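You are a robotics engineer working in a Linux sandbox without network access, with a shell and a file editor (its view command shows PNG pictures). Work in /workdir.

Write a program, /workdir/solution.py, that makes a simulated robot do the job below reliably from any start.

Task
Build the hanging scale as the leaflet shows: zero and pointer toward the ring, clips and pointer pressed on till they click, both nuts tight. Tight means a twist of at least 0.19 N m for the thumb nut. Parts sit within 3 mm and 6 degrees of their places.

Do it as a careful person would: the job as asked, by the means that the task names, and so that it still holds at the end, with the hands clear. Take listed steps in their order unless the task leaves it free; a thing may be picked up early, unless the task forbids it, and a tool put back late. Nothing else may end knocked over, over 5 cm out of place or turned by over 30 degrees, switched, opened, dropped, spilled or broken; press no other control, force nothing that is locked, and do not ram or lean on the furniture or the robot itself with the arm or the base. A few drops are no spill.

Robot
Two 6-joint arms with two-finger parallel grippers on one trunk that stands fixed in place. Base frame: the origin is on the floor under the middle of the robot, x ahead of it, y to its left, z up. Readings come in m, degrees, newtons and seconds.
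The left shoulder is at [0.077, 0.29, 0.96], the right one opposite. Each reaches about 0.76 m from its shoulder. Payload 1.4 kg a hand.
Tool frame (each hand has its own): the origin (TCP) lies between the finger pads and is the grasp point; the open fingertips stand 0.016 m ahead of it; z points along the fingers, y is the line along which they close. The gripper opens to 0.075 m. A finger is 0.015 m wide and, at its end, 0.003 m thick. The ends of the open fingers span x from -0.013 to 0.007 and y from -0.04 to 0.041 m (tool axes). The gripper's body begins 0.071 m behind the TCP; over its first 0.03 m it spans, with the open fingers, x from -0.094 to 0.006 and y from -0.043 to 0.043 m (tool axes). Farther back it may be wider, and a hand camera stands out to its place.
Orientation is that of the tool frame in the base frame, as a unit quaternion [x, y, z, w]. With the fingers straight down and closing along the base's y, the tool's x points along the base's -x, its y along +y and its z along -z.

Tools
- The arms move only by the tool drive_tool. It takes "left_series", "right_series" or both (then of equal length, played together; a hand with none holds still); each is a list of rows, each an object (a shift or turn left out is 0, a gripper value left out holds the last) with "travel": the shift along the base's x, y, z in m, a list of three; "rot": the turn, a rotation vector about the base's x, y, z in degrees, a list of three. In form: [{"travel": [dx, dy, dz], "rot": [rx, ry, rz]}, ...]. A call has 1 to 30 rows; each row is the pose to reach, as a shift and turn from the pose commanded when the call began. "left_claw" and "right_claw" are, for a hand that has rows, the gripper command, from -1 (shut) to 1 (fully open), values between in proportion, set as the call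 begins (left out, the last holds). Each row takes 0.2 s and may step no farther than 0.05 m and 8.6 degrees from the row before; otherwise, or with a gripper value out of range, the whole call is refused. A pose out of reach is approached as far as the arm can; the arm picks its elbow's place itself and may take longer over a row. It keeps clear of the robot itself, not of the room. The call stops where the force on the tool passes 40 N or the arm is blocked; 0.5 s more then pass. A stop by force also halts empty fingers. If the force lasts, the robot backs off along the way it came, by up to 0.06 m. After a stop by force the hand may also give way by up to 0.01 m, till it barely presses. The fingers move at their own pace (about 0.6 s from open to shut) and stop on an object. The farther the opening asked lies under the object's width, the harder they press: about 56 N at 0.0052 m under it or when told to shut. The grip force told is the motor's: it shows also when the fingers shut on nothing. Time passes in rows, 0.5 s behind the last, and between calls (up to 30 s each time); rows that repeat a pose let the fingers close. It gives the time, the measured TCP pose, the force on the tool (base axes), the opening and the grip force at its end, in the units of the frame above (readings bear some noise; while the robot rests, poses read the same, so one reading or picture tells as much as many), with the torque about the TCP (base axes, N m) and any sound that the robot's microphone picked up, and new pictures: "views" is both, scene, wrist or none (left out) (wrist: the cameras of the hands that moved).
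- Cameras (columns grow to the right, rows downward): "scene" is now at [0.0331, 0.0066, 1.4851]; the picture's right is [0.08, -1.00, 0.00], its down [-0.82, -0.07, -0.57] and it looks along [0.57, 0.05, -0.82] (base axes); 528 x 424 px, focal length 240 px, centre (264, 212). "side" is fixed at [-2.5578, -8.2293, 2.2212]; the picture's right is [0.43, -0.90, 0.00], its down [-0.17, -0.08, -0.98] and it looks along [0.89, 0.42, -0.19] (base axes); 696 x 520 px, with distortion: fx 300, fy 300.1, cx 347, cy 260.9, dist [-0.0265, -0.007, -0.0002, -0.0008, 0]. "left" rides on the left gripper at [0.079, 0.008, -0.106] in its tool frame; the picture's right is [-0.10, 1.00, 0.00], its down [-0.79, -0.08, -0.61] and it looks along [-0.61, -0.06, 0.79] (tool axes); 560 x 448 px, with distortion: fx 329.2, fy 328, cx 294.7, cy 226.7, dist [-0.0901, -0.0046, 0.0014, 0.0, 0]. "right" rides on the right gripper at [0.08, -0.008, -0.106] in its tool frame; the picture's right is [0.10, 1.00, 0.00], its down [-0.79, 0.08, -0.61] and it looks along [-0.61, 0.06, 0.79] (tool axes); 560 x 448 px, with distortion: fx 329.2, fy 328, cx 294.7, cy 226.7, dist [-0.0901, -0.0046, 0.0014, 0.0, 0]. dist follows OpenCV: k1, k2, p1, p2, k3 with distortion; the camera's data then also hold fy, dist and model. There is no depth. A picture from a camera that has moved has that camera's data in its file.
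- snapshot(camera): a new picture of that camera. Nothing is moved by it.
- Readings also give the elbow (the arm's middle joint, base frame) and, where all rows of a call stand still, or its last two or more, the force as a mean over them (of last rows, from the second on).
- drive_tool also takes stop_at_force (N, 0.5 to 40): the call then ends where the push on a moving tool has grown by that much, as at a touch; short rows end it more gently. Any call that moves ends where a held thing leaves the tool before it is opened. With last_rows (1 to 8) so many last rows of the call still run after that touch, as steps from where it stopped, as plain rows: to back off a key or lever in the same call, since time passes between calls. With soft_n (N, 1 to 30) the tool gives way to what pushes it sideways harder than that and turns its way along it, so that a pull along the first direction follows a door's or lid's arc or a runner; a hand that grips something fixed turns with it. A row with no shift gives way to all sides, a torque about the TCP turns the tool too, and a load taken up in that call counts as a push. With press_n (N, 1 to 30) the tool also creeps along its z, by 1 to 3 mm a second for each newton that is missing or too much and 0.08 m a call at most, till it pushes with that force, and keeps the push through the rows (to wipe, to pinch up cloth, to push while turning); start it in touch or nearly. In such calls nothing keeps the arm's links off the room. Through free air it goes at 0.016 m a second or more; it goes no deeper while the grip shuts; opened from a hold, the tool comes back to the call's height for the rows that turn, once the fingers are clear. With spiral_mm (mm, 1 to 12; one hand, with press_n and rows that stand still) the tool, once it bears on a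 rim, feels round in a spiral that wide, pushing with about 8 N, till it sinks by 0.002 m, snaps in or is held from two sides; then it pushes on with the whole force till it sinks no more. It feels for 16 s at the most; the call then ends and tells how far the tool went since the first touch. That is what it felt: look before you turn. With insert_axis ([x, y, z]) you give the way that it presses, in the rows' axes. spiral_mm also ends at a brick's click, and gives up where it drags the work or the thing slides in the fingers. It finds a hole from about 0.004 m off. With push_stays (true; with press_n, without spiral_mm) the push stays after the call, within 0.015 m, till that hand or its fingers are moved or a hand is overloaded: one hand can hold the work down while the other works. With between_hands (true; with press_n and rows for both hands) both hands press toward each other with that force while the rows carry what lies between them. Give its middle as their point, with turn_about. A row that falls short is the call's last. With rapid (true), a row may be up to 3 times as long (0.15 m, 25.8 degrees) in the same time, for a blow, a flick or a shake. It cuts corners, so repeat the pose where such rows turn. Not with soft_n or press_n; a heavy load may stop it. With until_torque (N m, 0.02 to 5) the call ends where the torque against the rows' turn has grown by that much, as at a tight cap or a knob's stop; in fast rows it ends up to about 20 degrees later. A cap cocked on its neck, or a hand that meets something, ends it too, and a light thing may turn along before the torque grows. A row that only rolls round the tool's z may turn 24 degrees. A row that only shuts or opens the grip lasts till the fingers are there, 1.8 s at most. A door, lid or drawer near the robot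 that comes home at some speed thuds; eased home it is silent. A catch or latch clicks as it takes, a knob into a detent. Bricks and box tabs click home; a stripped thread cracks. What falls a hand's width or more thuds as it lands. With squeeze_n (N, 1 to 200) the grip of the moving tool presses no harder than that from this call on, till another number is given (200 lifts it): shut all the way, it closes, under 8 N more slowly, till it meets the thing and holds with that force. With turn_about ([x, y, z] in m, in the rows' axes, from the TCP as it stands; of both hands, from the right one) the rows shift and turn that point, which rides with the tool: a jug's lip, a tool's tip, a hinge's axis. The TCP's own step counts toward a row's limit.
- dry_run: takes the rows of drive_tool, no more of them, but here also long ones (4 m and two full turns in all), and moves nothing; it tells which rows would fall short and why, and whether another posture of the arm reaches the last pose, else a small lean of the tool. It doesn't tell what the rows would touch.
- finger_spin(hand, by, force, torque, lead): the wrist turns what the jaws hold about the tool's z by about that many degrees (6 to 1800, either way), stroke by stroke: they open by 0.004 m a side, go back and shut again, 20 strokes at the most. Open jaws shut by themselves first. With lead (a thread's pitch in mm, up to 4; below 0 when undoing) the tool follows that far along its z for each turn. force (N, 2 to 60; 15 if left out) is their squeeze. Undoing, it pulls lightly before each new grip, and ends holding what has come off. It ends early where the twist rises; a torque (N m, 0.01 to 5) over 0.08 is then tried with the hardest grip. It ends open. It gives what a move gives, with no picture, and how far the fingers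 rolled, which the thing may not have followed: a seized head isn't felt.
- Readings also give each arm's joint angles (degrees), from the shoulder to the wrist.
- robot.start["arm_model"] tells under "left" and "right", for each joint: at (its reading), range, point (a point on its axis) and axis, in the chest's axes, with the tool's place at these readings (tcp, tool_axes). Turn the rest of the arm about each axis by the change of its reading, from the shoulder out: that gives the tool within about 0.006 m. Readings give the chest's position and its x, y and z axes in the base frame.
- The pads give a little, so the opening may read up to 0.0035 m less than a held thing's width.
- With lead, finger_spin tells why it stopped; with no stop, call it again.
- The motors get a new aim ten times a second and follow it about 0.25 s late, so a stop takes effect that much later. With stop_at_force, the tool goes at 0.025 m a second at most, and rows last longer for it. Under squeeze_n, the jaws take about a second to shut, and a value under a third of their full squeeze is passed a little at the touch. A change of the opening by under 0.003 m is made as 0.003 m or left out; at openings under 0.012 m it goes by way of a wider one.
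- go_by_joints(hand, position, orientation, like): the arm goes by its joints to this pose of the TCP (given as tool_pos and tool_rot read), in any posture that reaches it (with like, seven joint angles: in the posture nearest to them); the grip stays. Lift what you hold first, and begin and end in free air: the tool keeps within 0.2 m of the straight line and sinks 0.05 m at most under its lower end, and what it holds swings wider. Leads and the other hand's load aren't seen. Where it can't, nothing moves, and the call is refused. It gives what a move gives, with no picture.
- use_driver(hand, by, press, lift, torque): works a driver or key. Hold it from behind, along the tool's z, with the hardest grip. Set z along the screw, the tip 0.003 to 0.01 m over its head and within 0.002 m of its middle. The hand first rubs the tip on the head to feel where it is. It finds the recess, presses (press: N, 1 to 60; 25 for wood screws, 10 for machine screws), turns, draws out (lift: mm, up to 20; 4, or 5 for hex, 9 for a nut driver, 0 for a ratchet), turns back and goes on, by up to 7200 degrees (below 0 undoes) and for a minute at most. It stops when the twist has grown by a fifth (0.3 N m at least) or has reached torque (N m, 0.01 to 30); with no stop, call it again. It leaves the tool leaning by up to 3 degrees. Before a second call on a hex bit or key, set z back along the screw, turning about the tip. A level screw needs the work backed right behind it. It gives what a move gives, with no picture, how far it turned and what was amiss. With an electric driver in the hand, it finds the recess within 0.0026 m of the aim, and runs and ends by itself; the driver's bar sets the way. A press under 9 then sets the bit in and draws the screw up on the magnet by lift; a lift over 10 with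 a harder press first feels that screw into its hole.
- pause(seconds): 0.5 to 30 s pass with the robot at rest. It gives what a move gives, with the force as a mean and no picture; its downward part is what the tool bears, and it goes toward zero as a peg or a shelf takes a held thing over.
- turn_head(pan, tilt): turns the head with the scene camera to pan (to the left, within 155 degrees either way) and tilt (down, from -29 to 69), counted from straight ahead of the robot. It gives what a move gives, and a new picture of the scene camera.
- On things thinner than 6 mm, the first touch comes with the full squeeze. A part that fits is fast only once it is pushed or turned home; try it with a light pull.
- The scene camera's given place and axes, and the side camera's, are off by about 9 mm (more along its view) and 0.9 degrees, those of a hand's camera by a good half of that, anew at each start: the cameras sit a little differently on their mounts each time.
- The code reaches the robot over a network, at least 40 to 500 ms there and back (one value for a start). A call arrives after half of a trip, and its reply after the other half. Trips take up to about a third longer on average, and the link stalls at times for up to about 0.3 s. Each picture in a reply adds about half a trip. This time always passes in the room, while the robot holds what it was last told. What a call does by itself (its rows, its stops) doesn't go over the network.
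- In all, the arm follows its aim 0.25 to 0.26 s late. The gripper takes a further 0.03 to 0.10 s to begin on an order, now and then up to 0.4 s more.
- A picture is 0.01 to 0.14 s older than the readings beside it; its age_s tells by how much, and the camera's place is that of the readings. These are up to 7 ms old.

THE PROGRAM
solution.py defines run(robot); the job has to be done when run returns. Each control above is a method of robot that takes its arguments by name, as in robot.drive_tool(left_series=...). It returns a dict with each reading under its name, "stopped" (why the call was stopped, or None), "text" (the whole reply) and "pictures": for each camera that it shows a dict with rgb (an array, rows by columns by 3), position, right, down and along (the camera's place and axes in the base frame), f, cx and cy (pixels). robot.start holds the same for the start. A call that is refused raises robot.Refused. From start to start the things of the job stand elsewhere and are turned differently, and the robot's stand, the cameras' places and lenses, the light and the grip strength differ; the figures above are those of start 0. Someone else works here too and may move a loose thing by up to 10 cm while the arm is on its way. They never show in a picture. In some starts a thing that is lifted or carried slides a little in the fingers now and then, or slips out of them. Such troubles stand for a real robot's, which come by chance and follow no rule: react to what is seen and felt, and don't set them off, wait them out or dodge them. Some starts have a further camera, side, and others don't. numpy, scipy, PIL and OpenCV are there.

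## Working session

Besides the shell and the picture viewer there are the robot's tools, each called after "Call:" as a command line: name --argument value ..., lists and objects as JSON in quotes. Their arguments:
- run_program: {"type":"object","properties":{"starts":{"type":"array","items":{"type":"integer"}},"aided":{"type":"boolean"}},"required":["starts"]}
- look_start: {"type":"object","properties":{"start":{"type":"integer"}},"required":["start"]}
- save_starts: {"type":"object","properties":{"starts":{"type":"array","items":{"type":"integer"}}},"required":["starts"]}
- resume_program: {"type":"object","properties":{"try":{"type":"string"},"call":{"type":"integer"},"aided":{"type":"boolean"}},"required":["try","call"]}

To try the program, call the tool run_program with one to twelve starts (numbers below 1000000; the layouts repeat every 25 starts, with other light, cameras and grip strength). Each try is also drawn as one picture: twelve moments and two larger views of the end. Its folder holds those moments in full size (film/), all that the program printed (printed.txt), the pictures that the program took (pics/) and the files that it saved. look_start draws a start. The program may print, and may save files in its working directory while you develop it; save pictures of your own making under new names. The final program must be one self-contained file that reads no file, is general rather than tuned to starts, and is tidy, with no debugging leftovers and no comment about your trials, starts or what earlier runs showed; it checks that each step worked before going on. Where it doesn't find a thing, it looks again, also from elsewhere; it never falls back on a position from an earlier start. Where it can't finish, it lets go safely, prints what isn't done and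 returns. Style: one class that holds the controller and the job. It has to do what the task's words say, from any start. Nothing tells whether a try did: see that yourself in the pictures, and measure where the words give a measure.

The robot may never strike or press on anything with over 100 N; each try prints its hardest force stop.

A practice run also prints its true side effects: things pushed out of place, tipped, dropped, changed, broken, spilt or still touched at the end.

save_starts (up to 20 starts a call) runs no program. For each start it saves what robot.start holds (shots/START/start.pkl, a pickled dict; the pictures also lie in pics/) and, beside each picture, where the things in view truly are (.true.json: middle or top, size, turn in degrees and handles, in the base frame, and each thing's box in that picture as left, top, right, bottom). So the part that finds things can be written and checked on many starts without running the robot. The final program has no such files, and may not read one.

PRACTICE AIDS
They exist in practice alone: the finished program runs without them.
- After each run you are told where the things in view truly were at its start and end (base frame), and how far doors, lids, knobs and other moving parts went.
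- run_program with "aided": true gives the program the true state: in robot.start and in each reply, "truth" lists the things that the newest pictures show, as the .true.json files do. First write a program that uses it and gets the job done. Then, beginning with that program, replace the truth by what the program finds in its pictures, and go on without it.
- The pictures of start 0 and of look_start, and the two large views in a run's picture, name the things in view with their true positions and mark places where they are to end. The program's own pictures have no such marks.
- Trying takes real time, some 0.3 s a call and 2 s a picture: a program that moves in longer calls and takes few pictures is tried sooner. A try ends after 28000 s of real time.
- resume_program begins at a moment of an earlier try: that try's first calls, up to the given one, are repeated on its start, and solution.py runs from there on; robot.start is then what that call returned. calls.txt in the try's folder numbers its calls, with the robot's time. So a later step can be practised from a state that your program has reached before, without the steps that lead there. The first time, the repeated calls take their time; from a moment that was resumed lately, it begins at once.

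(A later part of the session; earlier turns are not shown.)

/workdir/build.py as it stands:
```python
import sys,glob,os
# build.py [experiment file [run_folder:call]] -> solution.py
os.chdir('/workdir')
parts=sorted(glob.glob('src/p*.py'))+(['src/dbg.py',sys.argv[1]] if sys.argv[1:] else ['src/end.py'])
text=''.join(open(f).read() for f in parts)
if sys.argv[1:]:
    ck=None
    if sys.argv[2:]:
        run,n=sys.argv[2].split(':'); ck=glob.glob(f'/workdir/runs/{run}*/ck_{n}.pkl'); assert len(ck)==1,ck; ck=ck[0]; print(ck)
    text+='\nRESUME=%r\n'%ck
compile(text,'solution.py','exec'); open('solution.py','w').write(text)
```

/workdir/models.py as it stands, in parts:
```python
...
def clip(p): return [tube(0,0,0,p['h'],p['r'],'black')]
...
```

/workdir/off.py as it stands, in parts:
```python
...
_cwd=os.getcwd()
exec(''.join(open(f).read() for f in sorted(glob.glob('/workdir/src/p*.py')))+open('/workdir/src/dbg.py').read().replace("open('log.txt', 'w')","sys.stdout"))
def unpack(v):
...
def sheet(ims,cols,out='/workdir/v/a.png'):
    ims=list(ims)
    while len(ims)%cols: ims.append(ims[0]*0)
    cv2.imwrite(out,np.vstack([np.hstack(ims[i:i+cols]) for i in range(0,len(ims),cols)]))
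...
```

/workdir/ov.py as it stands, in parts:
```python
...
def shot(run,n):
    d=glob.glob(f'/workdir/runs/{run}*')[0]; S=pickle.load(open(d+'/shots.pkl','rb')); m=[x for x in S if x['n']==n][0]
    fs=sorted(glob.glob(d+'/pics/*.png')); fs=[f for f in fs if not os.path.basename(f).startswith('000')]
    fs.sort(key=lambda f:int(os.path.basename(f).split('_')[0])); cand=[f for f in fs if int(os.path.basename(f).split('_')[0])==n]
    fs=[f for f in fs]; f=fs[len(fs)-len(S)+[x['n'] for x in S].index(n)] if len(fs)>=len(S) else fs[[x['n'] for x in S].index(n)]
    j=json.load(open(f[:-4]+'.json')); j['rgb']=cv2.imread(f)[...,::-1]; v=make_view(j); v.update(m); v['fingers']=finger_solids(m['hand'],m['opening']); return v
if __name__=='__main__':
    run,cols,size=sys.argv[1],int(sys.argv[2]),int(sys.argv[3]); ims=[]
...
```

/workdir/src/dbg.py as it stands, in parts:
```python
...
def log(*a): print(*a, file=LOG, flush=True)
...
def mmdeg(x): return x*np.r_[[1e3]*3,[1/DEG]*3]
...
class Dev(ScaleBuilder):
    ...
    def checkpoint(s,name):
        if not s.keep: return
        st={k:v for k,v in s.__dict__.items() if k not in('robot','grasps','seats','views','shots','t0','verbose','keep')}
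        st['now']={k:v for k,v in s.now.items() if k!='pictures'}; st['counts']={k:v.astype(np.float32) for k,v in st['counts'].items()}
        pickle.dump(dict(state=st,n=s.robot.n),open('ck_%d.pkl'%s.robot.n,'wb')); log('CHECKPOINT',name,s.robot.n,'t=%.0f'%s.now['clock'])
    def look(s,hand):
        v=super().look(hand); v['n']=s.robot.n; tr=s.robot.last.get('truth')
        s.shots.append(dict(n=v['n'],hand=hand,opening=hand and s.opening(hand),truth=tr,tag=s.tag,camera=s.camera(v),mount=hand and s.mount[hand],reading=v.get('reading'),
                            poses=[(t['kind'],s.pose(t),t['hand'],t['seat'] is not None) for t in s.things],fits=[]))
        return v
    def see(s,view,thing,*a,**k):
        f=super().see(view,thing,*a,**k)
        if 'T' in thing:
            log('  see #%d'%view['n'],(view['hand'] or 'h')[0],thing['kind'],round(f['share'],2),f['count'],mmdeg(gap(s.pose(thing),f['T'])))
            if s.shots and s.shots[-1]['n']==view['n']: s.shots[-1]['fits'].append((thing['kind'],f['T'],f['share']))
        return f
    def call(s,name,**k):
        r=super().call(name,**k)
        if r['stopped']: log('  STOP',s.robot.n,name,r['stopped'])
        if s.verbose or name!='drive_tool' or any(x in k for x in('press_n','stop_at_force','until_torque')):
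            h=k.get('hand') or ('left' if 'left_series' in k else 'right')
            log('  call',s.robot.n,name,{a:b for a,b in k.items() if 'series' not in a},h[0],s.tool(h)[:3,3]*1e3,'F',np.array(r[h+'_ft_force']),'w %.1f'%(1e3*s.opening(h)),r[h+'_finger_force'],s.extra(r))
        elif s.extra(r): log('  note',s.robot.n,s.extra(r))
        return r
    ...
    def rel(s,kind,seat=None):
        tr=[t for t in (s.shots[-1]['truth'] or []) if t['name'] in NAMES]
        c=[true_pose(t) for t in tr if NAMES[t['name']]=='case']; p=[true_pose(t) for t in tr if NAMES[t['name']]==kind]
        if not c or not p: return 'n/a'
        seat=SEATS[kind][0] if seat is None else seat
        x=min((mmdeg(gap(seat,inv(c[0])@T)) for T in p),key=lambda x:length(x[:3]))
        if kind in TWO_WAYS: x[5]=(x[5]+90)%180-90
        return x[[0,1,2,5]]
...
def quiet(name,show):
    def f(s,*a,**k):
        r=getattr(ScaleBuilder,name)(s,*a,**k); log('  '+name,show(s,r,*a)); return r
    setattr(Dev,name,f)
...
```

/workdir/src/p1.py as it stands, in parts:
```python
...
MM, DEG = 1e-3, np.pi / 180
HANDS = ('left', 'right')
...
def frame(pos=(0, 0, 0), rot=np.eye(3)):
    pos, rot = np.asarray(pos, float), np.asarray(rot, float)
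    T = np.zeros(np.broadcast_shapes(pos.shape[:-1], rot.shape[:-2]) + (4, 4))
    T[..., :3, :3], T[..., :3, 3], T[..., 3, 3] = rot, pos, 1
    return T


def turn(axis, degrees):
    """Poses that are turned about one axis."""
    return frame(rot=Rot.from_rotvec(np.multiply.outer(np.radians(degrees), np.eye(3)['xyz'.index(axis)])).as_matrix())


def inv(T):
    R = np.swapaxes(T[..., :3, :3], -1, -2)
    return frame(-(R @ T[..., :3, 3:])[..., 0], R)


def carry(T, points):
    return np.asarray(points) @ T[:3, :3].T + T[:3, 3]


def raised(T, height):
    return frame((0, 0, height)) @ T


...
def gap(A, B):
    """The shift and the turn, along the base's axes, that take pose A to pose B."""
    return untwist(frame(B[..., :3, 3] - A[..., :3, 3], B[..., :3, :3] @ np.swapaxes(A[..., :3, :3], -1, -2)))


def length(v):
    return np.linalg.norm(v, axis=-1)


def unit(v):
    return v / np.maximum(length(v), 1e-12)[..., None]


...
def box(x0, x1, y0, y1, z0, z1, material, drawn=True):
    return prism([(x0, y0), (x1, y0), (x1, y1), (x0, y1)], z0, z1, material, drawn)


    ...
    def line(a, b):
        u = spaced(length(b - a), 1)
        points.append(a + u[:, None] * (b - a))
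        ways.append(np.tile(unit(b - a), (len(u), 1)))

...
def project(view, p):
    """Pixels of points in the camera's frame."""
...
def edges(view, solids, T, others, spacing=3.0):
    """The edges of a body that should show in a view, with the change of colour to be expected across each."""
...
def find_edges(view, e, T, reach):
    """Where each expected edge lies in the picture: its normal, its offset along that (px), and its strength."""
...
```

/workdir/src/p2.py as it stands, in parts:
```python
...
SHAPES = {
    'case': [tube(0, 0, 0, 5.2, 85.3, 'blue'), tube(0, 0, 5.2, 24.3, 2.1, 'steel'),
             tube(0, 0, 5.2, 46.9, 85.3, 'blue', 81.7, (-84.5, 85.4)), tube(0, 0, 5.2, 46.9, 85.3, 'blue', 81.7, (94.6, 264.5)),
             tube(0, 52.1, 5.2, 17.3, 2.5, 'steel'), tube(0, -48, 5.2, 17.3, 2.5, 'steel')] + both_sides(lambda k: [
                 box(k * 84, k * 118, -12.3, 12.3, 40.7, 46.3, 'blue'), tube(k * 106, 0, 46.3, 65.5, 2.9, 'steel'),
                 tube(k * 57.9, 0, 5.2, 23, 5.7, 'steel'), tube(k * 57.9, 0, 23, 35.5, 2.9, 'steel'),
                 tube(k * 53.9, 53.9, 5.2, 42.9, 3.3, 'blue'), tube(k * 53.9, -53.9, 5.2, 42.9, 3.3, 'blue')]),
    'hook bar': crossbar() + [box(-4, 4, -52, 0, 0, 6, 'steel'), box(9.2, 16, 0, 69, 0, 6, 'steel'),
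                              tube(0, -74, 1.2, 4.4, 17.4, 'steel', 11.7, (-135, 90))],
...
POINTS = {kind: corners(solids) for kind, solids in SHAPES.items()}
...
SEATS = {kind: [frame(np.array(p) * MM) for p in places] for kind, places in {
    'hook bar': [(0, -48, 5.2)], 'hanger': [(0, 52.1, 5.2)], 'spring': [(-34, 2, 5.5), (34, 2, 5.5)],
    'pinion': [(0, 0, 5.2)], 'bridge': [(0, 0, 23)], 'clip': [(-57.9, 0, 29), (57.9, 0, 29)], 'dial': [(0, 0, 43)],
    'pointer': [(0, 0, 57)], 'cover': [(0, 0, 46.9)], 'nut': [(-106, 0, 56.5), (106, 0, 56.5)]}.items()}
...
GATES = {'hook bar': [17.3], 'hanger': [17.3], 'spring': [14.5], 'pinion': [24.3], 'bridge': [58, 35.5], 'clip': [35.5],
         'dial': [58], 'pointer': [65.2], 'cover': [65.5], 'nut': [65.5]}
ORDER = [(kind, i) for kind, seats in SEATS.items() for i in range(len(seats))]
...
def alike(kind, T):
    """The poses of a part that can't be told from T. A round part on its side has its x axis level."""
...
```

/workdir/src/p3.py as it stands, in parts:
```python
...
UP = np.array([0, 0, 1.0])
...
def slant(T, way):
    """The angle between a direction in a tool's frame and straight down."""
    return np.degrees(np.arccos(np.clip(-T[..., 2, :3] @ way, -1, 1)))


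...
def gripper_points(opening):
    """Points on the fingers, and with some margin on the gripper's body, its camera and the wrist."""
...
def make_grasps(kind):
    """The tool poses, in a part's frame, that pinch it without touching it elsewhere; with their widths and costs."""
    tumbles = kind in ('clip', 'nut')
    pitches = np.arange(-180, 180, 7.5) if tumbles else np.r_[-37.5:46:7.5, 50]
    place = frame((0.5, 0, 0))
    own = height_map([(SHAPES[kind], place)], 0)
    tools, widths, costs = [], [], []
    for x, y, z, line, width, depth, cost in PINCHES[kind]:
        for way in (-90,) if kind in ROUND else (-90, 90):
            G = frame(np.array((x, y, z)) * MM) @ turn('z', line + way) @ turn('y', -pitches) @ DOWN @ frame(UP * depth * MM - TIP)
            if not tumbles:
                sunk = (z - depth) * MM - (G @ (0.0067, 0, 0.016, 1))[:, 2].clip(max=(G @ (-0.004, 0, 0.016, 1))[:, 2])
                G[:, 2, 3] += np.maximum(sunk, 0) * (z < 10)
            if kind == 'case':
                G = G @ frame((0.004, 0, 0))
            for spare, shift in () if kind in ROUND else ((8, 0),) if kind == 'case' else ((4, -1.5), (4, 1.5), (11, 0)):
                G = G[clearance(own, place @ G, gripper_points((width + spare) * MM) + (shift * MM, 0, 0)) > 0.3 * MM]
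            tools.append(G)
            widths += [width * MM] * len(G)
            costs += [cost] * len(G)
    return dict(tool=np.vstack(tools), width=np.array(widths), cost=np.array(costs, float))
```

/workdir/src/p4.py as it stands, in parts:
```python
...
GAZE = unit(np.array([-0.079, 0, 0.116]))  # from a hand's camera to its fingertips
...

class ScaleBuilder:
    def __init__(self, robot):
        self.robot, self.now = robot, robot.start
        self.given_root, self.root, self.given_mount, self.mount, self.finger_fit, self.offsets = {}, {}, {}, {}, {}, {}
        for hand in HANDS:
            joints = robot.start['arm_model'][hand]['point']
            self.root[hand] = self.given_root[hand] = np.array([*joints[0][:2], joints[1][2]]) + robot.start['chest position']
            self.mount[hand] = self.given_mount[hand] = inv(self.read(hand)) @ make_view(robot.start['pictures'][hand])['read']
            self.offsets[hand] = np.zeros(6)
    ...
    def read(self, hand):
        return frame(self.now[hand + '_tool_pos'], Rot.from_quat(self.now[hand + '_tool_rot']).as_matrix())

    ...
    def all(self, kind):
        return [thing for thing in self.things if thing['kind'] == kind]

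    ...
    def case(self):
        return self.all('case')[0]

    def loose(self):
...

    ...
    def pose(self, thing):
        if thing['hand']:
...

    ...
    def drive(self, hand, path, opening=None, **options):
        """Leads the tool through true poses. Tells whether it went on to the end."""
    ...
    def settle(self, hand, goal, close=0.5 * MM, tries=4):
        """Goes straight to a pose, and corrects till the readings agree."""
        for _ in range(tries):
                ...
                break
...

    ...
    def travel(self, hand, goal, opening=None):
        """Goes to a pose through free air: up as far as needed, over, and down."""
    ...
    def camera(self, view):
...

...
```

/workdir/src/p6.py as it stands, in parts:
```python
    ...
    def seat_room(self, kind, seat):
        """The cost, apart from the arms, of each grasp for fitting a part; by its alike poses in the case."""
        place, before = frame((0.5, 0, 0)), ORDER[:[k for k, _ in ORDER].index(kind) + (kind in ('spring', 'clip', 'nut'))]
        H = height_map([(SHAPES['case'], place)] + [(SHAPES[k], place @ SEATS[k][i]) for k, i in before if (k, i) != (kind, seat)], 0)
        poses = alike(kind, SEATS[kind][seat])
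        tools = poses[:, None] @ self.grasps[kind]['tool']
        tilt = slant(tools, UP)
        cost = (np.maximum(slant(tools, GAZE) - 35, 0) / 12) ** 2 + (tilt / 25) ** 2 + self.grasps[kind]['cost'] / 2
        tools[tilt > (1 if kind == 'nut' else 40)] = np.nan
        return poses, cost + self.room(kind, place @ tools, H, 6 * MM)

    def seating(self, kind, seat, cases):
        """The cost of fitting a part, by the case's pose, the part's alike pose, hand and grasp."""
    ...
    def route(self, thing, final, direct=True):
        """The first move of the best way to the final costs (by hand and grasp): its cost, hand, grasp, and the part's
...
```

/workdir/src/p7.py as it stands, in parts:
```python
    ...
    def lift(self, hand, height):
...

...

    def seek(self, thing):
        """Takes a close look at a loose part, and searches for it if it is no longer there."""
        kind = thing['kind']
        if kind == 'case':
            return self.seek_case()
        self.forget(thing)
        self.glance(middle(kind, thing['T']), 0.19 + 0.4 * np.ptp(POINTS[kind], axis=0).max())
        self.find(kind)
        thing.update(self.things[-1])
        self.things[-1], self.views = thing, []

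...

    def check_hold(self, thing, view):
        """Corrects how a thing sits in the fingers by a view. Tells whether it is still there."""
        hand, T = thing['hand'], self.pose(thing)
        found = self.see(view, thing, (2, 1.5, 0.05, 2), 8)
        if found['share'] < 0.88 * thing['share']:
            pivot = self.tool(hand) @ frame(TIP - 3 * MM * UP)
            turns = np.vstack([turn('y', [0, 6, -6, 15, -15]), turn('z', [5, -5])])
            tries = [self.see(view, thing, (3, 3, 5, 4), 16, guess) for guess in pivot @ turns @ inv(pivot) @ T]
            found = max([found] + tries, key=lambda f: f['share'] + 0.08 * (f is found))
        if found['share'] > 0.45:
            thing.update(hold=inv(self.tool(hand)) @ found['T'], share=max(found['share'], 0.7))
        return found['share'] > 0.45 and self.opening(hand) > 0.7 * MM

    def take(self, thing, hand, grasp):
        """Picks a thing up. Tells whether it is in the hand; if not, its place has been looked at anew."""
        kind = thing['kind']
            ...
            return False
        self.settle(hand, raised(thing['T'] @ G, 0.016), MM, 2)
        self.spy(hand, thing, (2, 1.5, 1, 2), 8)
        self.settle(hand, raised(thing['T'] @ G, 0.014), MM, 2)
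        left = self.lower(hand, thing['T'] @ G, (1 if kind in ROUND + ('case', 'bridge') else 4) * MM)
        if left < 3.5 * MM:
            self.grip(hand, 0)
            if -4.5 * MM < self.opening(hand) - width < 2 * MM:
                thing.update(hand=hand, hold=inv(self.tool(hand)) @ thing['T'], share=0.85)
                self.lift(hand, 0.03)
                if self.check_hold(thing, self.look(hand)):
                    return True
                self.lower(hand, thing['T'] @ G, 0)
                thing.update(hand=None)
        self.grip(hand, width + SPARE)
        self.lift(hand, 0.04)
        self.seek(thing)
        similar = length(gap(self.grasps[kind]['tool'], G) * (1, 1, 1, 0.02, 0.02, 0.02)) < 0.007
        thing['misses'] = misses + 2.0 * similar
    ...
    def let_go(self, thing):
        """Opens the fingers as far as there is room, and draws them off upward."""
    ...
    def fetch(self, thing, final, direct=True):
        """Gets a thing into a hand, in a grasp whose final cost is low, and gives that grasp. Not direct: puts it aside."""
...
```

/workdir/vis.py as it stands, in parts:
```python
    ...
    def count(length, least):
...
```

```bash
cd /workdir
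cat > src/p8.py <<'E'

    # ------------------------------------------------------------ fitting the parts

    def check_case(self, view):
        found = self.see(view, self.case, (3, 2, 0.5, 2), 8)
        if found['share'] < 0.55:
            found = max(found, self.see(view, self.case, (6, 3, 1, 4), 25), key=lambda found: found['share'])
        if found['share'] > 0.35:
            self.case['T'] = found['T']
        return found['share'] > 0.35

    def offset(self, thing, seat):
        """How a held part lies off its seat, by a picture that shows both."""
        view = self.look(thing['hand'])
        if not self.check_hold(thing, view):
            raise Mishap(f"the {thing['kind']} has slipped")
        if not self.check_case(view):
            raise Mishap('the case has moved')
        return gap(self.case['T'] @ seat, self.pose(thing))

    def aim(self, thing, seat, height, close):
        """Brings a held part to a height over its seat."""
        hand, size = thing['hand'], np.abs(POINTS[thing['kind']][:, :2]).max()
        for _ in range(5):
            x = np.r_[height * UP, 0, 0, 0] - self.offset(thing, seat)
            straight = length(x[3:5]) < 1.2 * DEG and abs(x[5]) * size < 1.5 * close
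            if straight and length(x[:2]) < close and abs(x[2]) < 2 * MM:
                break
            goal = frame(x[:3]) @ self.tool(hand) if straight else raised(self.case['T'] @ seat, height) @ inv(thing['hold'])
            self.settle(hand, goal, 0.7 * close, 3)

    def insert(self, thing, seat):
        """Lowers a held part onto its seat. Where it bears on a pin's top instead, it is aimed anew or felt into place."""
        hand, kind = thing['hand'], thing['kind']
        gates = np.array(GATES[kind]) * MM - seat[2, 3]
        top, gate = max(gates[0] + 0.01, 0.054 - seat[2, 3], 0.05 * (kind == 'bridge')), gates[0]
        self.travel(hand, raised(self.case['T'] @ seat, top) @ inv(thing['hold']))
        self.aim(thing, seat, top, 1.5 * MM)
        for attempt in range(6):
            self.settle(hand, raised(self.case['T'] @ seat, gate + 4 * MM) @ inv(thing['hold']), MM, 2)
            self.aim(thing, seat, gate + 4 * MM, 0.6 * MM)
            self.press(hand, 4, gate + 4 * MM)
            x = self.offset(thing, seat)
            if attempt % 2 and x[2] > 0.5 * gates[-1] and length(x[:2]) < 4 * MM:
                self.press(hand, 7, 0, spiral_mm=3)
                x = self.offset(thing, seat)
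            if length(x[:2]) > 4 * MM:
                gate = gates[0]
            elif x[2] < 0.5 * gates[-1]:
                return
            else:
                gate = gates[np.abs(gates - x[2]).argmin()]
                self.reckon(thing, self.pose(thing)[2, 3] + np.clip(gate - x[2], -3 * MM, 3 * MM))
            self.lift(hand, gate + 4 * MM - x[2])
        raise Mishap(f'the {kind} does not go on')

    def seat_of(self, kind, index):
        """Where a part is to go in the case. A spring goes by the pins of the two bars as they truly lie."""
        seat = SEATS[kind][index]
        if kind == 'spring':
            a, b = [carry(self.all(bar)[0]['seat'], (seat[0, 3], 0, 0)) for bar in ('hook bar', 'hanger')]
            seat = frame((*(a + b)[:2] / 2, seat[2, 3])) @ turn('z', np.degrees(np.arctan2(a[0] - b[0], b[1] - a[1])))
        return seat

    def fit_part(self, kind, index):
        final = self.seating(kind, index, self.case['T'][None])[0]
        thing = min((t for t in self.loose() if t['kind'] == kind), key=lambda t: self.route(t, final.min(0))[0])
        grasp = self.fetch(thing, final.min(0))
        hand = thing['hand']
        seat = alike(kind, self.seat_of(kind, index))[final[:, HANDS.index(hand), grasp].argmin()]
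        self.checkpoint('holding ' + kind)
        self.insert(thing, seat)
        if kind in ('clip', 'pointer'):
            self.press(hand, 26, 0.02)
        self.let_go(thing)
        view = self.look(hand)
        self.check_case(view)
        found = self.see(view, thing, (1.5, 0.3, 0.05, 2), 6, self.case['T'] @ seat)
        thing['seat'] = inv(self.case['T']) @ found['T']
        log('SEATED', kind, mmdeg(gap(seat, thing['seat'])), 'true', self.rel(kind, seat))
E
python - <<'E'
s=open('/workdir/src/p7.py').read()
s=s.replace('''    def seek(self, thing):''','''    def press(self, hand, force, depth, **options):
        """Lets the tool creep straight down, through about that depth of free air, till it bears with a force."""
        self.drive(hand, [self.tool(hand)] * min(6 + int(depth / 0.003), 20), press_n=force, insert_axis=[0, 0, -1], **options)

    def seek(self, thing):''',1)
s=s.replace('''    def check_hold(self, thing, view):
        """Corrects how a thing sits in the fingers by a view. Tells whether it is still there."""
        hand, T = thing['hand'], self.pose(thing)
''','''    def reckon(self, thing, height):
        """Takes a held thing to be at this height, on the same line of sight from the hand's camera."""
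        T, tool = self.pose(thing), self.tool(thing['hand'])
        sight = T[:3, 3] - (tool @ self.mount[thing['hand']])[:3, 3]
        thing['hold'] = inv(tool) @ frame(sight * (height - T[2, 3]) / min(sight[2], -0.03)) @ T

    def check_hold(self, thing, view):
        """Corrects how a thing sits in the fingers by a view. Tells whether it is still there."""
        hand, T = thing['hand'], self.pose(thing)
''',1)
s=s.replace('''            thing.update(hold=inv(self.tool(hand)) @ found['T'], share=max(found['share'], 0.7))
''','''            thing.update(hold=inv(self.tool(hand)) @ found['T'], share=max(found['share'], 0.7))
            shift = found['T'][:3, 3] - T[:3, 3]
            if length(np.cross(shift, unit(T[:3, 3] - self.camera(view)[:3, 3]))) < 1.5 * MM:
                self.reckon(thing, T[2, 3])
''',1)
open('/workdir/src/p7.py','w').write(s)
s=open('/workdir/src/p3.py').read()
s=s.replace('''class ScaleBuilder:''','''class Mishap(Exception):
    """A step went wrong in a way that another try may mend."""


class ScaleBuilder:''',1) if 'class ScaleBuilder' in s else s
open('/workdir/src/p3.py','w').write(s)
s=open('/workdir/src/p4.py').read()
if 'class ScaleBuilder' in s:
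    s=s.replace('''class ScaleBuilder:''','''class Mishap(Exception):
    """A step went wrong in a way that another try may mend."""


class ScaleBuilder:''',1)
open('/workdir/src/p4.py','w').write(s)
s=open('/workdir/src/p6.py').read()
s=s.replace("(np.maximum(slant(tools, GAZE) - 35, 0) / 12) ** 2","(np.maximum(slant(tools, GAZE) - 37, 0) / 8) ** 2")
open('/workdir/src/p6.py','w').write(s)
s=open('/workdir/src/dbg.py').read()
s+='''quiet('offset',lambda s,r,t,seat:'#%d %s true %s'%(s.robot.n,mmdeg(r*1)@np.kron(np.eye(2),s.case['T'][:3,:3]),s.rel(t['kind'],seat)))
'''
s=s.replace("{a:b for a,b in k.items() if 'series' not in a}","{a:b for a,b in k.items() if 'series' not in a and a!='insert_axis'}")
open('/workdir/src/dbg.py','w').write(s)
E
grep -n "class Mishap" src/*.py
cat > exp/rest.py <<'E'
def experiment(s):
    done=[t['kind'] for t in s.things if t['seat'] is not None and t['kind'] in SEATS]
    held=[t for t in s.things if t['hand']]
    if held:
        t=held[0]; t.setdefault('share',.85); fetch=s.fetch
        def once(thing,final,direct=True):
            s.fetch=fetch; del s.fetch
            return length(gap(s.grasps[t['kind']]['tool'],inv(t['hold']))*(1,1,1,.03,.03,.03)).argmin()
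        s.fetch=once; route=s.route
        def r(thing,*a,**k):
            if thing is t and t['hand']: return (-1,)
            return route(thing,*a,**k)
        s.route=r
    for k,i in ORDER[len(done):STOP]:
        s.fit_part(k,i); s.__dict__.pop('route',None); s.checkpoint(k)
STOP=11
E
sed -i "s/'verbose','keep')}/'verbose','keep','route','fetch')}/" src/dbg.py
python build.py exp/rest.py 021:170
```

```text
src/p4.py:18:class Mishap(Exception):
/workdir/runs/021_start0/ck_170.pkl
```

Call:
resume_program --try "runs/021_start0" --call 170 --aided true

```text
start 0: the program ran to its end; ended at 499 s after 65 calls; force stops 0; side effects: scale hook is still touched; picture: runs/024_start0/film.png
truly, at the start (base frame, m): ring hanger middle [0.416, -0.203, 0.748], turned 169.0 degrees; hook bar middle [0.584, -0.107, 0.748], turned -85.0 degrees; coil spring middle [0.441, 0.048, 0.746], turned -1.0 degrees; coil spring middle [0.728, 0.085, 0.746], turned 120.0 degrees; brass pinion middle [0.47, 0.295, 0.778], turned -90.0 degrees; bearing bridge middle [0.456, 0.444, 0.76], turned -92.0 degrees; scale dial middle [0.685, -0.309, 0.745], turned 174.0 degrees; glazed cover middle [0.717, 0.446, 0.755], turned 55.0 degrees; scale pointer middle [0.468, -0.356, 0.746], turned -115.0 degrees; push clip middle [0.358, 0.332, 0.746], turned -82.0 degrees; thumb nut middle [0.372, 0.186, 0.753], turned 129.0 degrees; push clip middle [0.47, 0.582, 0.746], turned -164.0 degrees; thumb nut middle [0.392, 0.029, 0.753], turned 124.0 degrees; scale case middle [0.575, 0.1, 0.791], turned -90.0 degrees
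truly, at the end (base frame, m): ring hanger middle [0.416, -0.203, 0.748], turned 169.0 degrees; hook bar middle [0.373, 0.143, 0.766], turned -165.0 degrees; coil spring middle [0.546, 0.347, 0.746], turned 0.0 degrees; coil spring middle [0.728, 0.085, 0.746], turned 120.0 degrees; brass pinion middle [0.47, 0.295, 0.778], turned -90.0 degrees; bearing bridge middle [0.456, 0.444, 0.76], turned -92.0 degrees; scale dial middle [0.685, -0.309, 0.745], turned 174.0 degrees; glazed cover middle [0.717, 0.446, 0.755], turned 55.0 degrees; scale pointer middle [0.468, -0.356, 0.746], turned -115.0 degrees; push clip middle [0.358, 0.332, 0.746], turned -82.0 degrees; push clip middle [0.47, 0.582, 0.746], turned -164.0 degrees; scale case middle [0.391, 0.086, 0.773], turned -165.0 degrees
ERR Mishap('the hook bar has slipped')
18 views, clock 498 calls 235 cpu 9 MB 142
```

```bash
cd /workdir && python lg.py 024 -v | cut -c1-200
```

```text
== 024_start0

> fit_part hook bar 0 [call 170]
<route 9.5 right 106 tilt 23 from [601.4 -104.9 740.4] h-84.9 t0.6 to [522.3 -240.6 739.6] h0.0 t0.0 cpu 0.5
<route 9.5 right 106 tilt 23 from [601.4 -104.9 740.4] h-84.9 t0.6 to [522.3 -240.6 739.6] h0.0 t0.0 cpu 0.5
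> take hook bar [call 170]
 see #172 r hook bar 0.76 304 [-5.1 -3.5 -1 -0.4 0.2 -0.1]
 see #175 r hook bar 0.65 315 [0.2 1.6 -1 0.3 0.4 0.4]
 lower left -1.5 Fz 6.0
 grip w 7.0
 see #181 r hook bar 0.68 275 [0.6 0.6 0 -0.1 0.6 0.1]*;< take True
> put hook bar [call 181]
 see #183 r hook bar 0.64 243 [-0.2 -0.7 -0.9 -0 0 0.1]
 lower left -2.9 Fz 4.4
 grip w 25.0
 see #189 r hook bar 0.64 299 [0.9 1.6 -1.5 -0.2 0.2 0.1]
<route 4.2 right 59 tilt 8 from [523.2 -239.1 739.9] h0.1 t0.2 to None cpu 0.0
> take hook bar [call 189]
 see #192 r hook bar 0.75 314 [0.2 1.2 0.2 0 0.3 -0.1]
 see #194 r hook bar 0.74 332 [0 0.7 0.1 0.3 -0.1 0.1]
 lower left -3.0 Fz 3.5
 grip w 6.0
 see #200 r hook bar 0.79 193 [-0.6 -3 -1.9 0.1 0.3 -0 ]*;< take True
CHECKPOINT holding hook bar 200 t=444
> insert hook bar [call 200]
 see #203 r hook bar 0.54 135 [-0 -1.4 -0.5 5.4 0.8 0.1]*
 see #203 r case 0.66 616 [-0 1.4 2.2 0.9 0.2 0.2]
 offset #203 [2.3 3.9 41.4 1.6 -0.6 0.7] true [2.9 0.7 37.3 0 ]
 see #207 r hook bar 0.54 140 [0 0.7 0 0.9 0.7 -0.2]*
 see #207 r case 0.68 625 [0 -0.1 -0.7 -0 0 -0.1]
 offset #207 [1 -1.1 48.5 -0 -0.3 0 ] true [1.6 -4.1 45.3 0 ]
 see #210 r hook bar 0.51 130 [0.5 -0.2 -0.3 -3.2 0.1 0.1]*
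 see #210 r case 0.66 522 [-0.4 -0.6 -0.3 -0 -0 -0 ]
 offset #210 [-0.1 -0.6 15.1 -0.1 -0.2 -0.3] true [0.6 -3.8 12.3 0 ]
 call 211 drive_tool {'press_n': 4} r [373.4 105.1 775.4] F [2.8 5.4 5.1] w 6.0 55.8 
 see #212 r hook bar 0.53 136 [-0 0.4 -0.1 -3.4 -0.7 0.3]*
 see #212 r case 0.66 527 [0.2 -0.3 -1 -0.1 0.1 -0 ]
 offset #212 [-0.1 -1.1 15 -0.1 -0 -0.3] true [0.6 -3.8 12.3 0 ]
 see #215 r hook bar 0.53 133 [0.2 -2.8 2.3 -2.3 0.2 0.4]*
 see #215 r case 0.68 583 [0.8 -0.2 1.6 0 -0.1 0 ]
 offset #215 [2 0.8 11.8 0.2 -0.4 -0.4] true [3.2 1.7 12.3 0 ]
 see #219 r hook bar 0.55 138 [0.8 -2.3 2.7 -2.3 -0.1 0.6]*
 see #219 r case 0.67 562 [-0.4 -0.1 -0.6 -0.1 0.1 0 ]
 offset #219 [-1.6 -1.3 16.3 0.2 -0.3 -0.5] true [-1.5 -0.1 17.3 0 ]
 see #223 r hook bar 0.52 134 [0.6 -3.4 2.1 -2.7 0.2 0.7]*
 see #223 r case 0.7 592 [-0.1 0.1 -0.2 0 0 0 ]
 offset #223 [-1.8 -0.2 19.4 -0.1 0.2 -0.5] true [-1.5 -0.1 19.3 0 ]
 see #226 r hook bar 0.55 135 [0.6 -0.7 4.6 7.1 0.9 0 ]*
 see #226 r case 0.7 577 [-1.4 0.9 0 -0 -0 0.2]
 offset #226 [-1.5 0.6 18.6 -0.1 0.3 -0.3] true [-1.2 0.8 18.3 0 ]
 see #230 r hook bar 0.54 135 [-0.3 -3 1.1 -2.6 0.2 0.6]*
 see #230 r case 0.65 561 [-0.7 0.8 0.7 0.1 -0 -0 ]
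 offset #230 [0.8 2.1 14.1 0.1 0.5 -0.5] true [1 1.3 13.3 0 ]
 call 234 drive_tool {'press_n': 4} r [371.6 101.8 775.2] F [5.3 6.7 5.3] w 6.0 56.0 
 see #235 r hook bar 0.51 135 [0.2 -2.4 1.1 -2.7 -0.9 0.7]*
Traceback (most recent call last):
 File "solution.py", line 1684, in run
 File "solution.py", line 1723, in experiment
 File "solution.py", line 1608, in fit_part
 File "solution.py", line 1579, in insert
 File "solution.py", line 1552, in offset
<run_path>.Mishap: the hook bar has slipped
```

```bash
cd /workdir && python ov.py 024 3 460 194 200 210 194:-:130 200:-:130 "200:hook bar:130" && python - <<'E'
exec(open('/workdir/off.py').read())
g=make_grasps('hook bar'); np.set_printoptions(precision=2,suppress=True)
for i in (59,106): print(g['tool'][i], g['width'][i])
E
```

```text
[[-0.    1.    0.    0.01]
 [ 0.99  0.   -0.13  0.03]
 [-0.13  0.   -0.99  0.02]
 [ 0.    0.    0.    1.  ]] 0.0075
[[-0.   -1.    0.   -0.  ]
 [-0.92  0.    0.38 -0.02]
 [-0.38  0.   -0.92  0.02]
 [ 0.    0.    0.    1.  ]] 0.008
```

View /workdir/v/a.png

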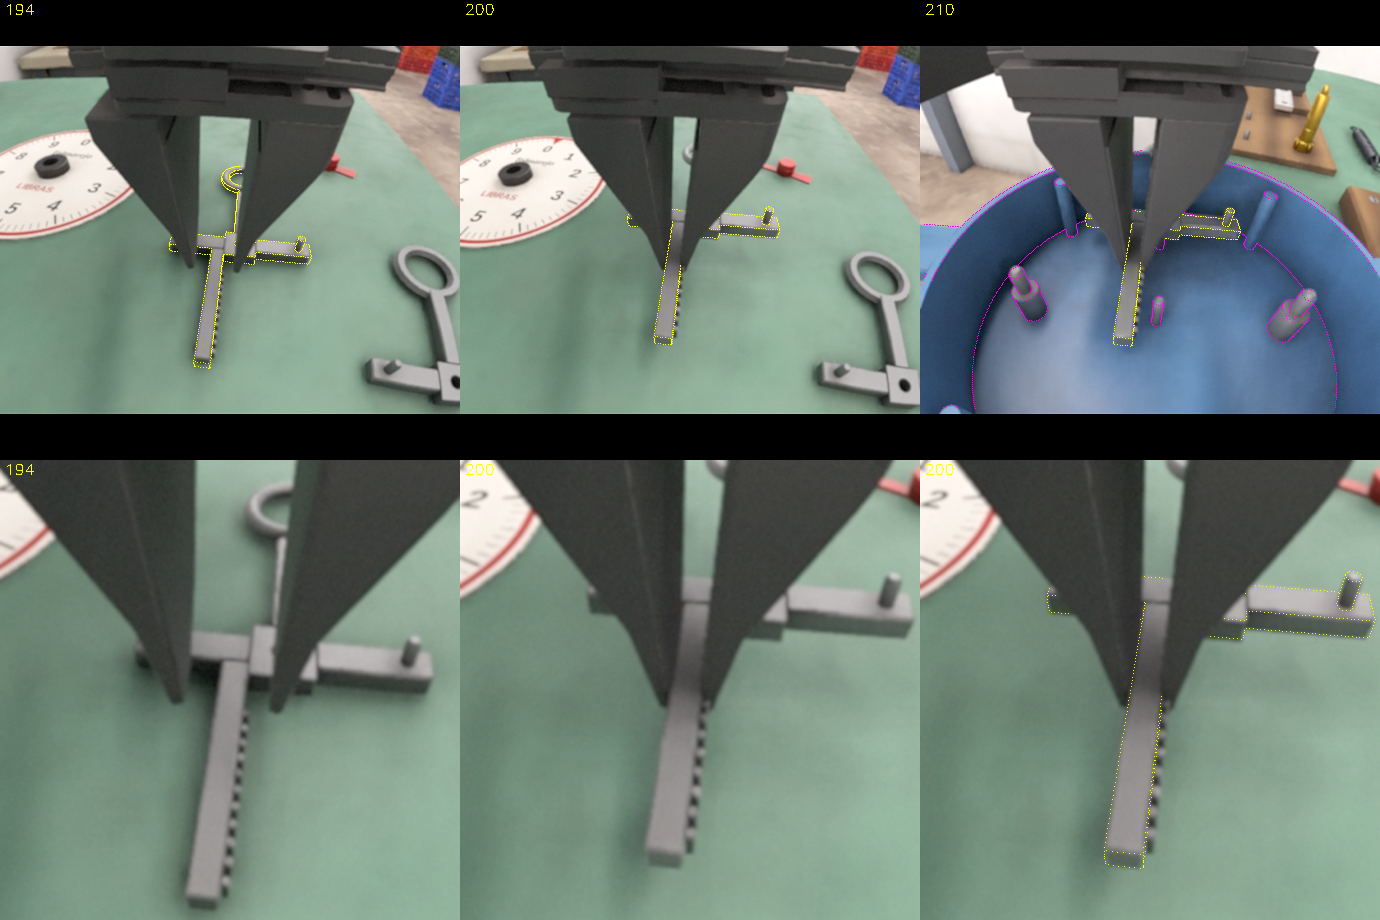

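```bash
cd /workdir && cat > ed.py <<'E'
# ed.py RUN cols size n:kind[:half] ... -> v/a.png : found (green) / missed (red) edges of the best fit
import sys
src=open('/workdir/ov.py').read().split("if __name__")[0]; exec(src)
run,cols,size=sys.argv[1],int(sys.argv[2]),int(sys.argv[3]); ims=[]
for a in sys.argv[4:]:
    a=a.split(':'); v=shot(run,int(a[0])); kind=a[1]; Ci=inv(v['camera']); best={}
    for k,T,sh in v['fits']:
        if k not in best or sh>best[k][1]+.08: best[k]=(T,sh)
    T=Ci@best[kind][0]
    me=min([i for i,p in enumerate(v['poses']) if p[0]==kind],key=lambda i:length(v['poses'][i][1][:3,3]-best[kind][0][:3,3]))
    others=[(v['fingers'],inv(v['mount']))]+[(SHAPES[k],Ci@(best[k][0] if k=='case' and k in best else P)) for i,(k,P,h,se) in enumerate(v['poses']) if i!=me]
    e=edges(v,SHAPES[kind],T,others,2.); across,off,st=find_edges(v,e,T,2); uv=project(v,carry(T,e['P']))
    c=(uv.max(0)+uv.min(0))/2; half=int(a[2]) if len(a)>2 else int(np.ptp(uv,axis=0).max()/2+12); x0,y0=int(c[0])-half,int(c[1])-half
    im=(255*(v['rgb'][...,::-1]/255.)**(1/1.5)).astype(np.uint8); im=cv2.copyMakeBorder(im,400,400,400,400,0)[y0+400:y0+400+2*half,x0+400:x0+400+2*half]
    im=cv2.resize(im,(size,size),interpolation=cv2.INTER_CUBIC); sc=size/(2*half)
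    for u,n,o,g in zip(uv,across,off,st):
        p=(u-(x0,y0)+.5)*sc-.5; q=p+n*o*sc
        col=(0,255,0) if g>.025 and abs(o)<1 else (0,255,255) if g>.025 else (0,0,255)
        cv2.circle(im,tuple(np.int32(p.round())),1,col,-1)
        if col==(0,255,255): cv2.line(im,tuple(np.int32(p.round())),tuple(np.int32(q.round())),col)
    im=im[::-1,::-1].copy(); cv2.putText(im,a[0],(4,14),0,.5,(0,255,255)); ims.append(im)
sheet(ims,cols)
E
python ed.py 024 2 640 "200:hook bar" "210:hook bar"
```

```text
(no output)
```

View /workdir/v/a.png

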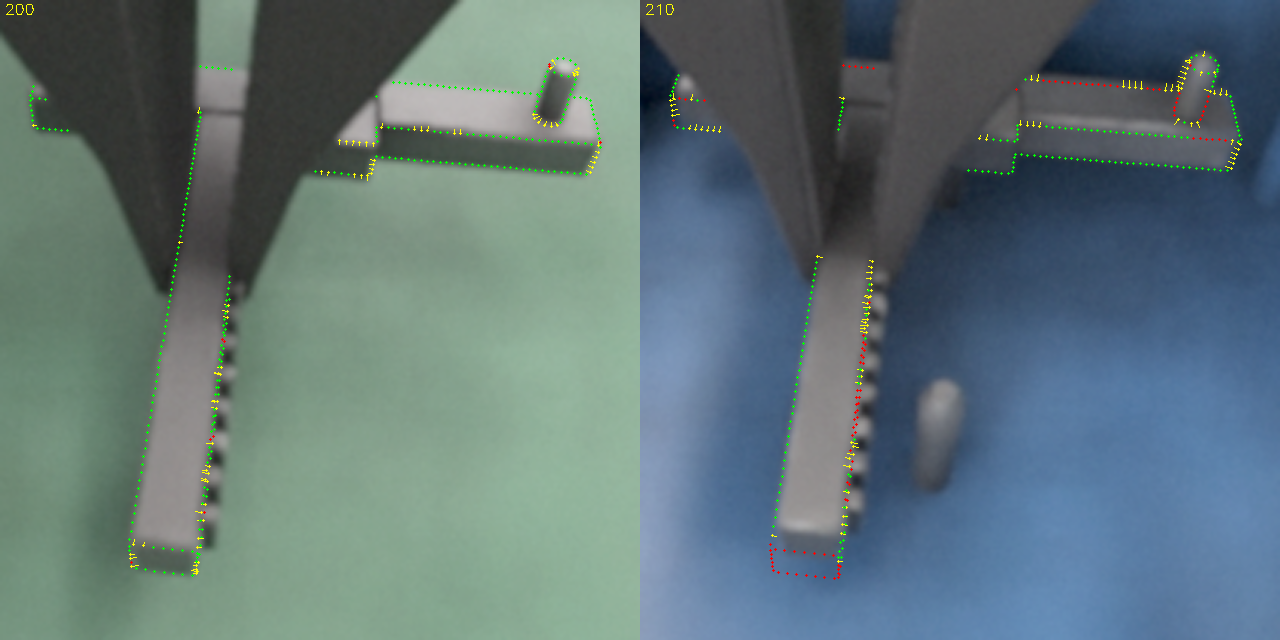

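```bash
cd /workdir && python - <<'E'
def sub(f,a,b):
    s=open('/workdir/src/'+f).read(); assert a in s,(f,a); open('/workdir/src/'+f,'w').write(s.replace(a,b,1))
sub('p1.py' if 'box(9.2, 16' in open('/workdir/src/p1.py').read() else 'p2.py',"box(9.2, 16, 0, 69, 0, 6, 'steel'),","box(9.8, 16, 0, 69, 0, 6, 'steel'), box(8, 9.9, 9, 69, 0, 6, 'steel', False),")
sub('p3.py',"            costs += [cost] * len(G)","            costs += list(cost + 2.5 * (inv(G)[:, 0, 3] < -0.012) * (kind != 'case'))")
sub('p7.py',"def check_hold(self, thing, view):","def check_hold(self, thing, view, play=1.5 * MM):")
sub('p7.py',"self.camera(view)[:3, 3]))) < 1.5 * MM:","self.camera(view)[:3, 3]))) < play:")
sub('p7.py',"""                thing.update(hand=hand, hold=inv(self.tool(hand)) @ thing['T'], share=0.85)
                self.lift(hand, 0.03)
                if self.check_hold(thing, self.look(hand)):""","""                tips = carry(self.tool(hand), gripper_points(width))[:, 2].min() - carry(thing['T'], POINTS[kind])[:, 2].min()
                thing.update(hand=hand, hold=inv(self.tool(hand)) @ raised(thing['T'], min(tips, 0)), share=0.85)
                self.lift(hand, 0.03)
                if self.check_hold(thing, self.look(hand), 4 * MM):""")
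E
cat > sub.py <<'E'
import glob
def sub(a,b):
    fs=[f for f in glob.glob('/workdir/src/*.py') if a in open(f).read()]
    assert len(fs)==1,(fs,a); s=open(fs[0]).read(); assert s.count(a)==1,(s.count(a),a); open(fs[0],'w').write(s.replace(a,b))
E
python build.py exp/rest.py 021:170
```

```text
/workdir/runs/021_start0/ck_170.pkl
```

Call:
resume_program --try "runs/021_start0" --call 170 --aided true

```text
start 0: the program ran to its end; ended at 1030 s after 372 calls; force stops 0; side effects: scale clip0 is still touched; scale case is still touched; picture: runs/025_start0/film.png
truly, at the start (base frame, m): ring hanger middle [0.416, -0.203, 0.748], turned 169.0 degrees; hook bar middle [0.584, -0.107, 0.748], turned -85.0 degrees; coil spring middle [0.441, 0.048, 0.746], turned -1.0 degrees; coil spring middle [0.728, 0.085, 0.746], turned 120.0 degrees; brass pinion middle [0.47, 0.295, 0.778], turned -90.0 degrees; bearing bridge middle [0.456, 0.444, 0.76], turned -92.0 degrees; scale dial middle [0.685, -0.309, 0.745], turned 174.0 degrees; glazed cover middle [0.717, 0.446, 0.755], turned 55.0 degrees; scale pointer middle [0.468, -0.356, 0.746], turned -115.0 degrees; push clip middle [0.358, 0.332, 0.746], turned -82.0 degrees; thumb nut middle [0.372, 0.186, 0.753], turned 129.0 degrees; push clip middle [0.47, 0.582, 0.746], turned -164.0 degrees; thumb nut middle [0.392, 0.029, 0.753], turned 124.0 degrees; scale case middle [0.575, 0.1, 0.791], turned -90.0 degrees
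truly, at the end (base frame, m): ring hanger middle [0.418, -0.003, 0.752], turned -163.0 degrees; hook bar middle [0.373, 0.144, 0.752], turned -163.0 degrees; coil spring middle [0.423, 0.094, 0.753], turned 18.0 degrees; coil spring middle [0.358, 0.075, 0.753], turned -163.0 degrees; brass pinion middle [0.391, 0.086, 0.774], turned -132.0 degrees; bearing bridge middle [0.39, 0.086, 0.765], turned -163.0 degrees; scale dial middle [0.685, -0.309, 0.745], turned 174.0 degrees; glazed cover middle [0.717, 0.446, 0.755], turned 55.0 degrees; scale pointer middle [0.468, -0.356, 0.746], turned -115.0 degrees; push clip middle [0.445, 0.102, 0.788], turned -103.0 degrees; thumb nut middle [0.378, -0.101, 0.753], turned 0.0 degrees; thumb nut middle [0.453, -0.11, 0.756], turned -74.0 degrees; scale case middle [0.39, 0.086, 0.773], turned -163.0 degrees
ERR Mishap('the clip does not go on')
115 views, clock 1029 calls 542 cpu 26 MB 161
```

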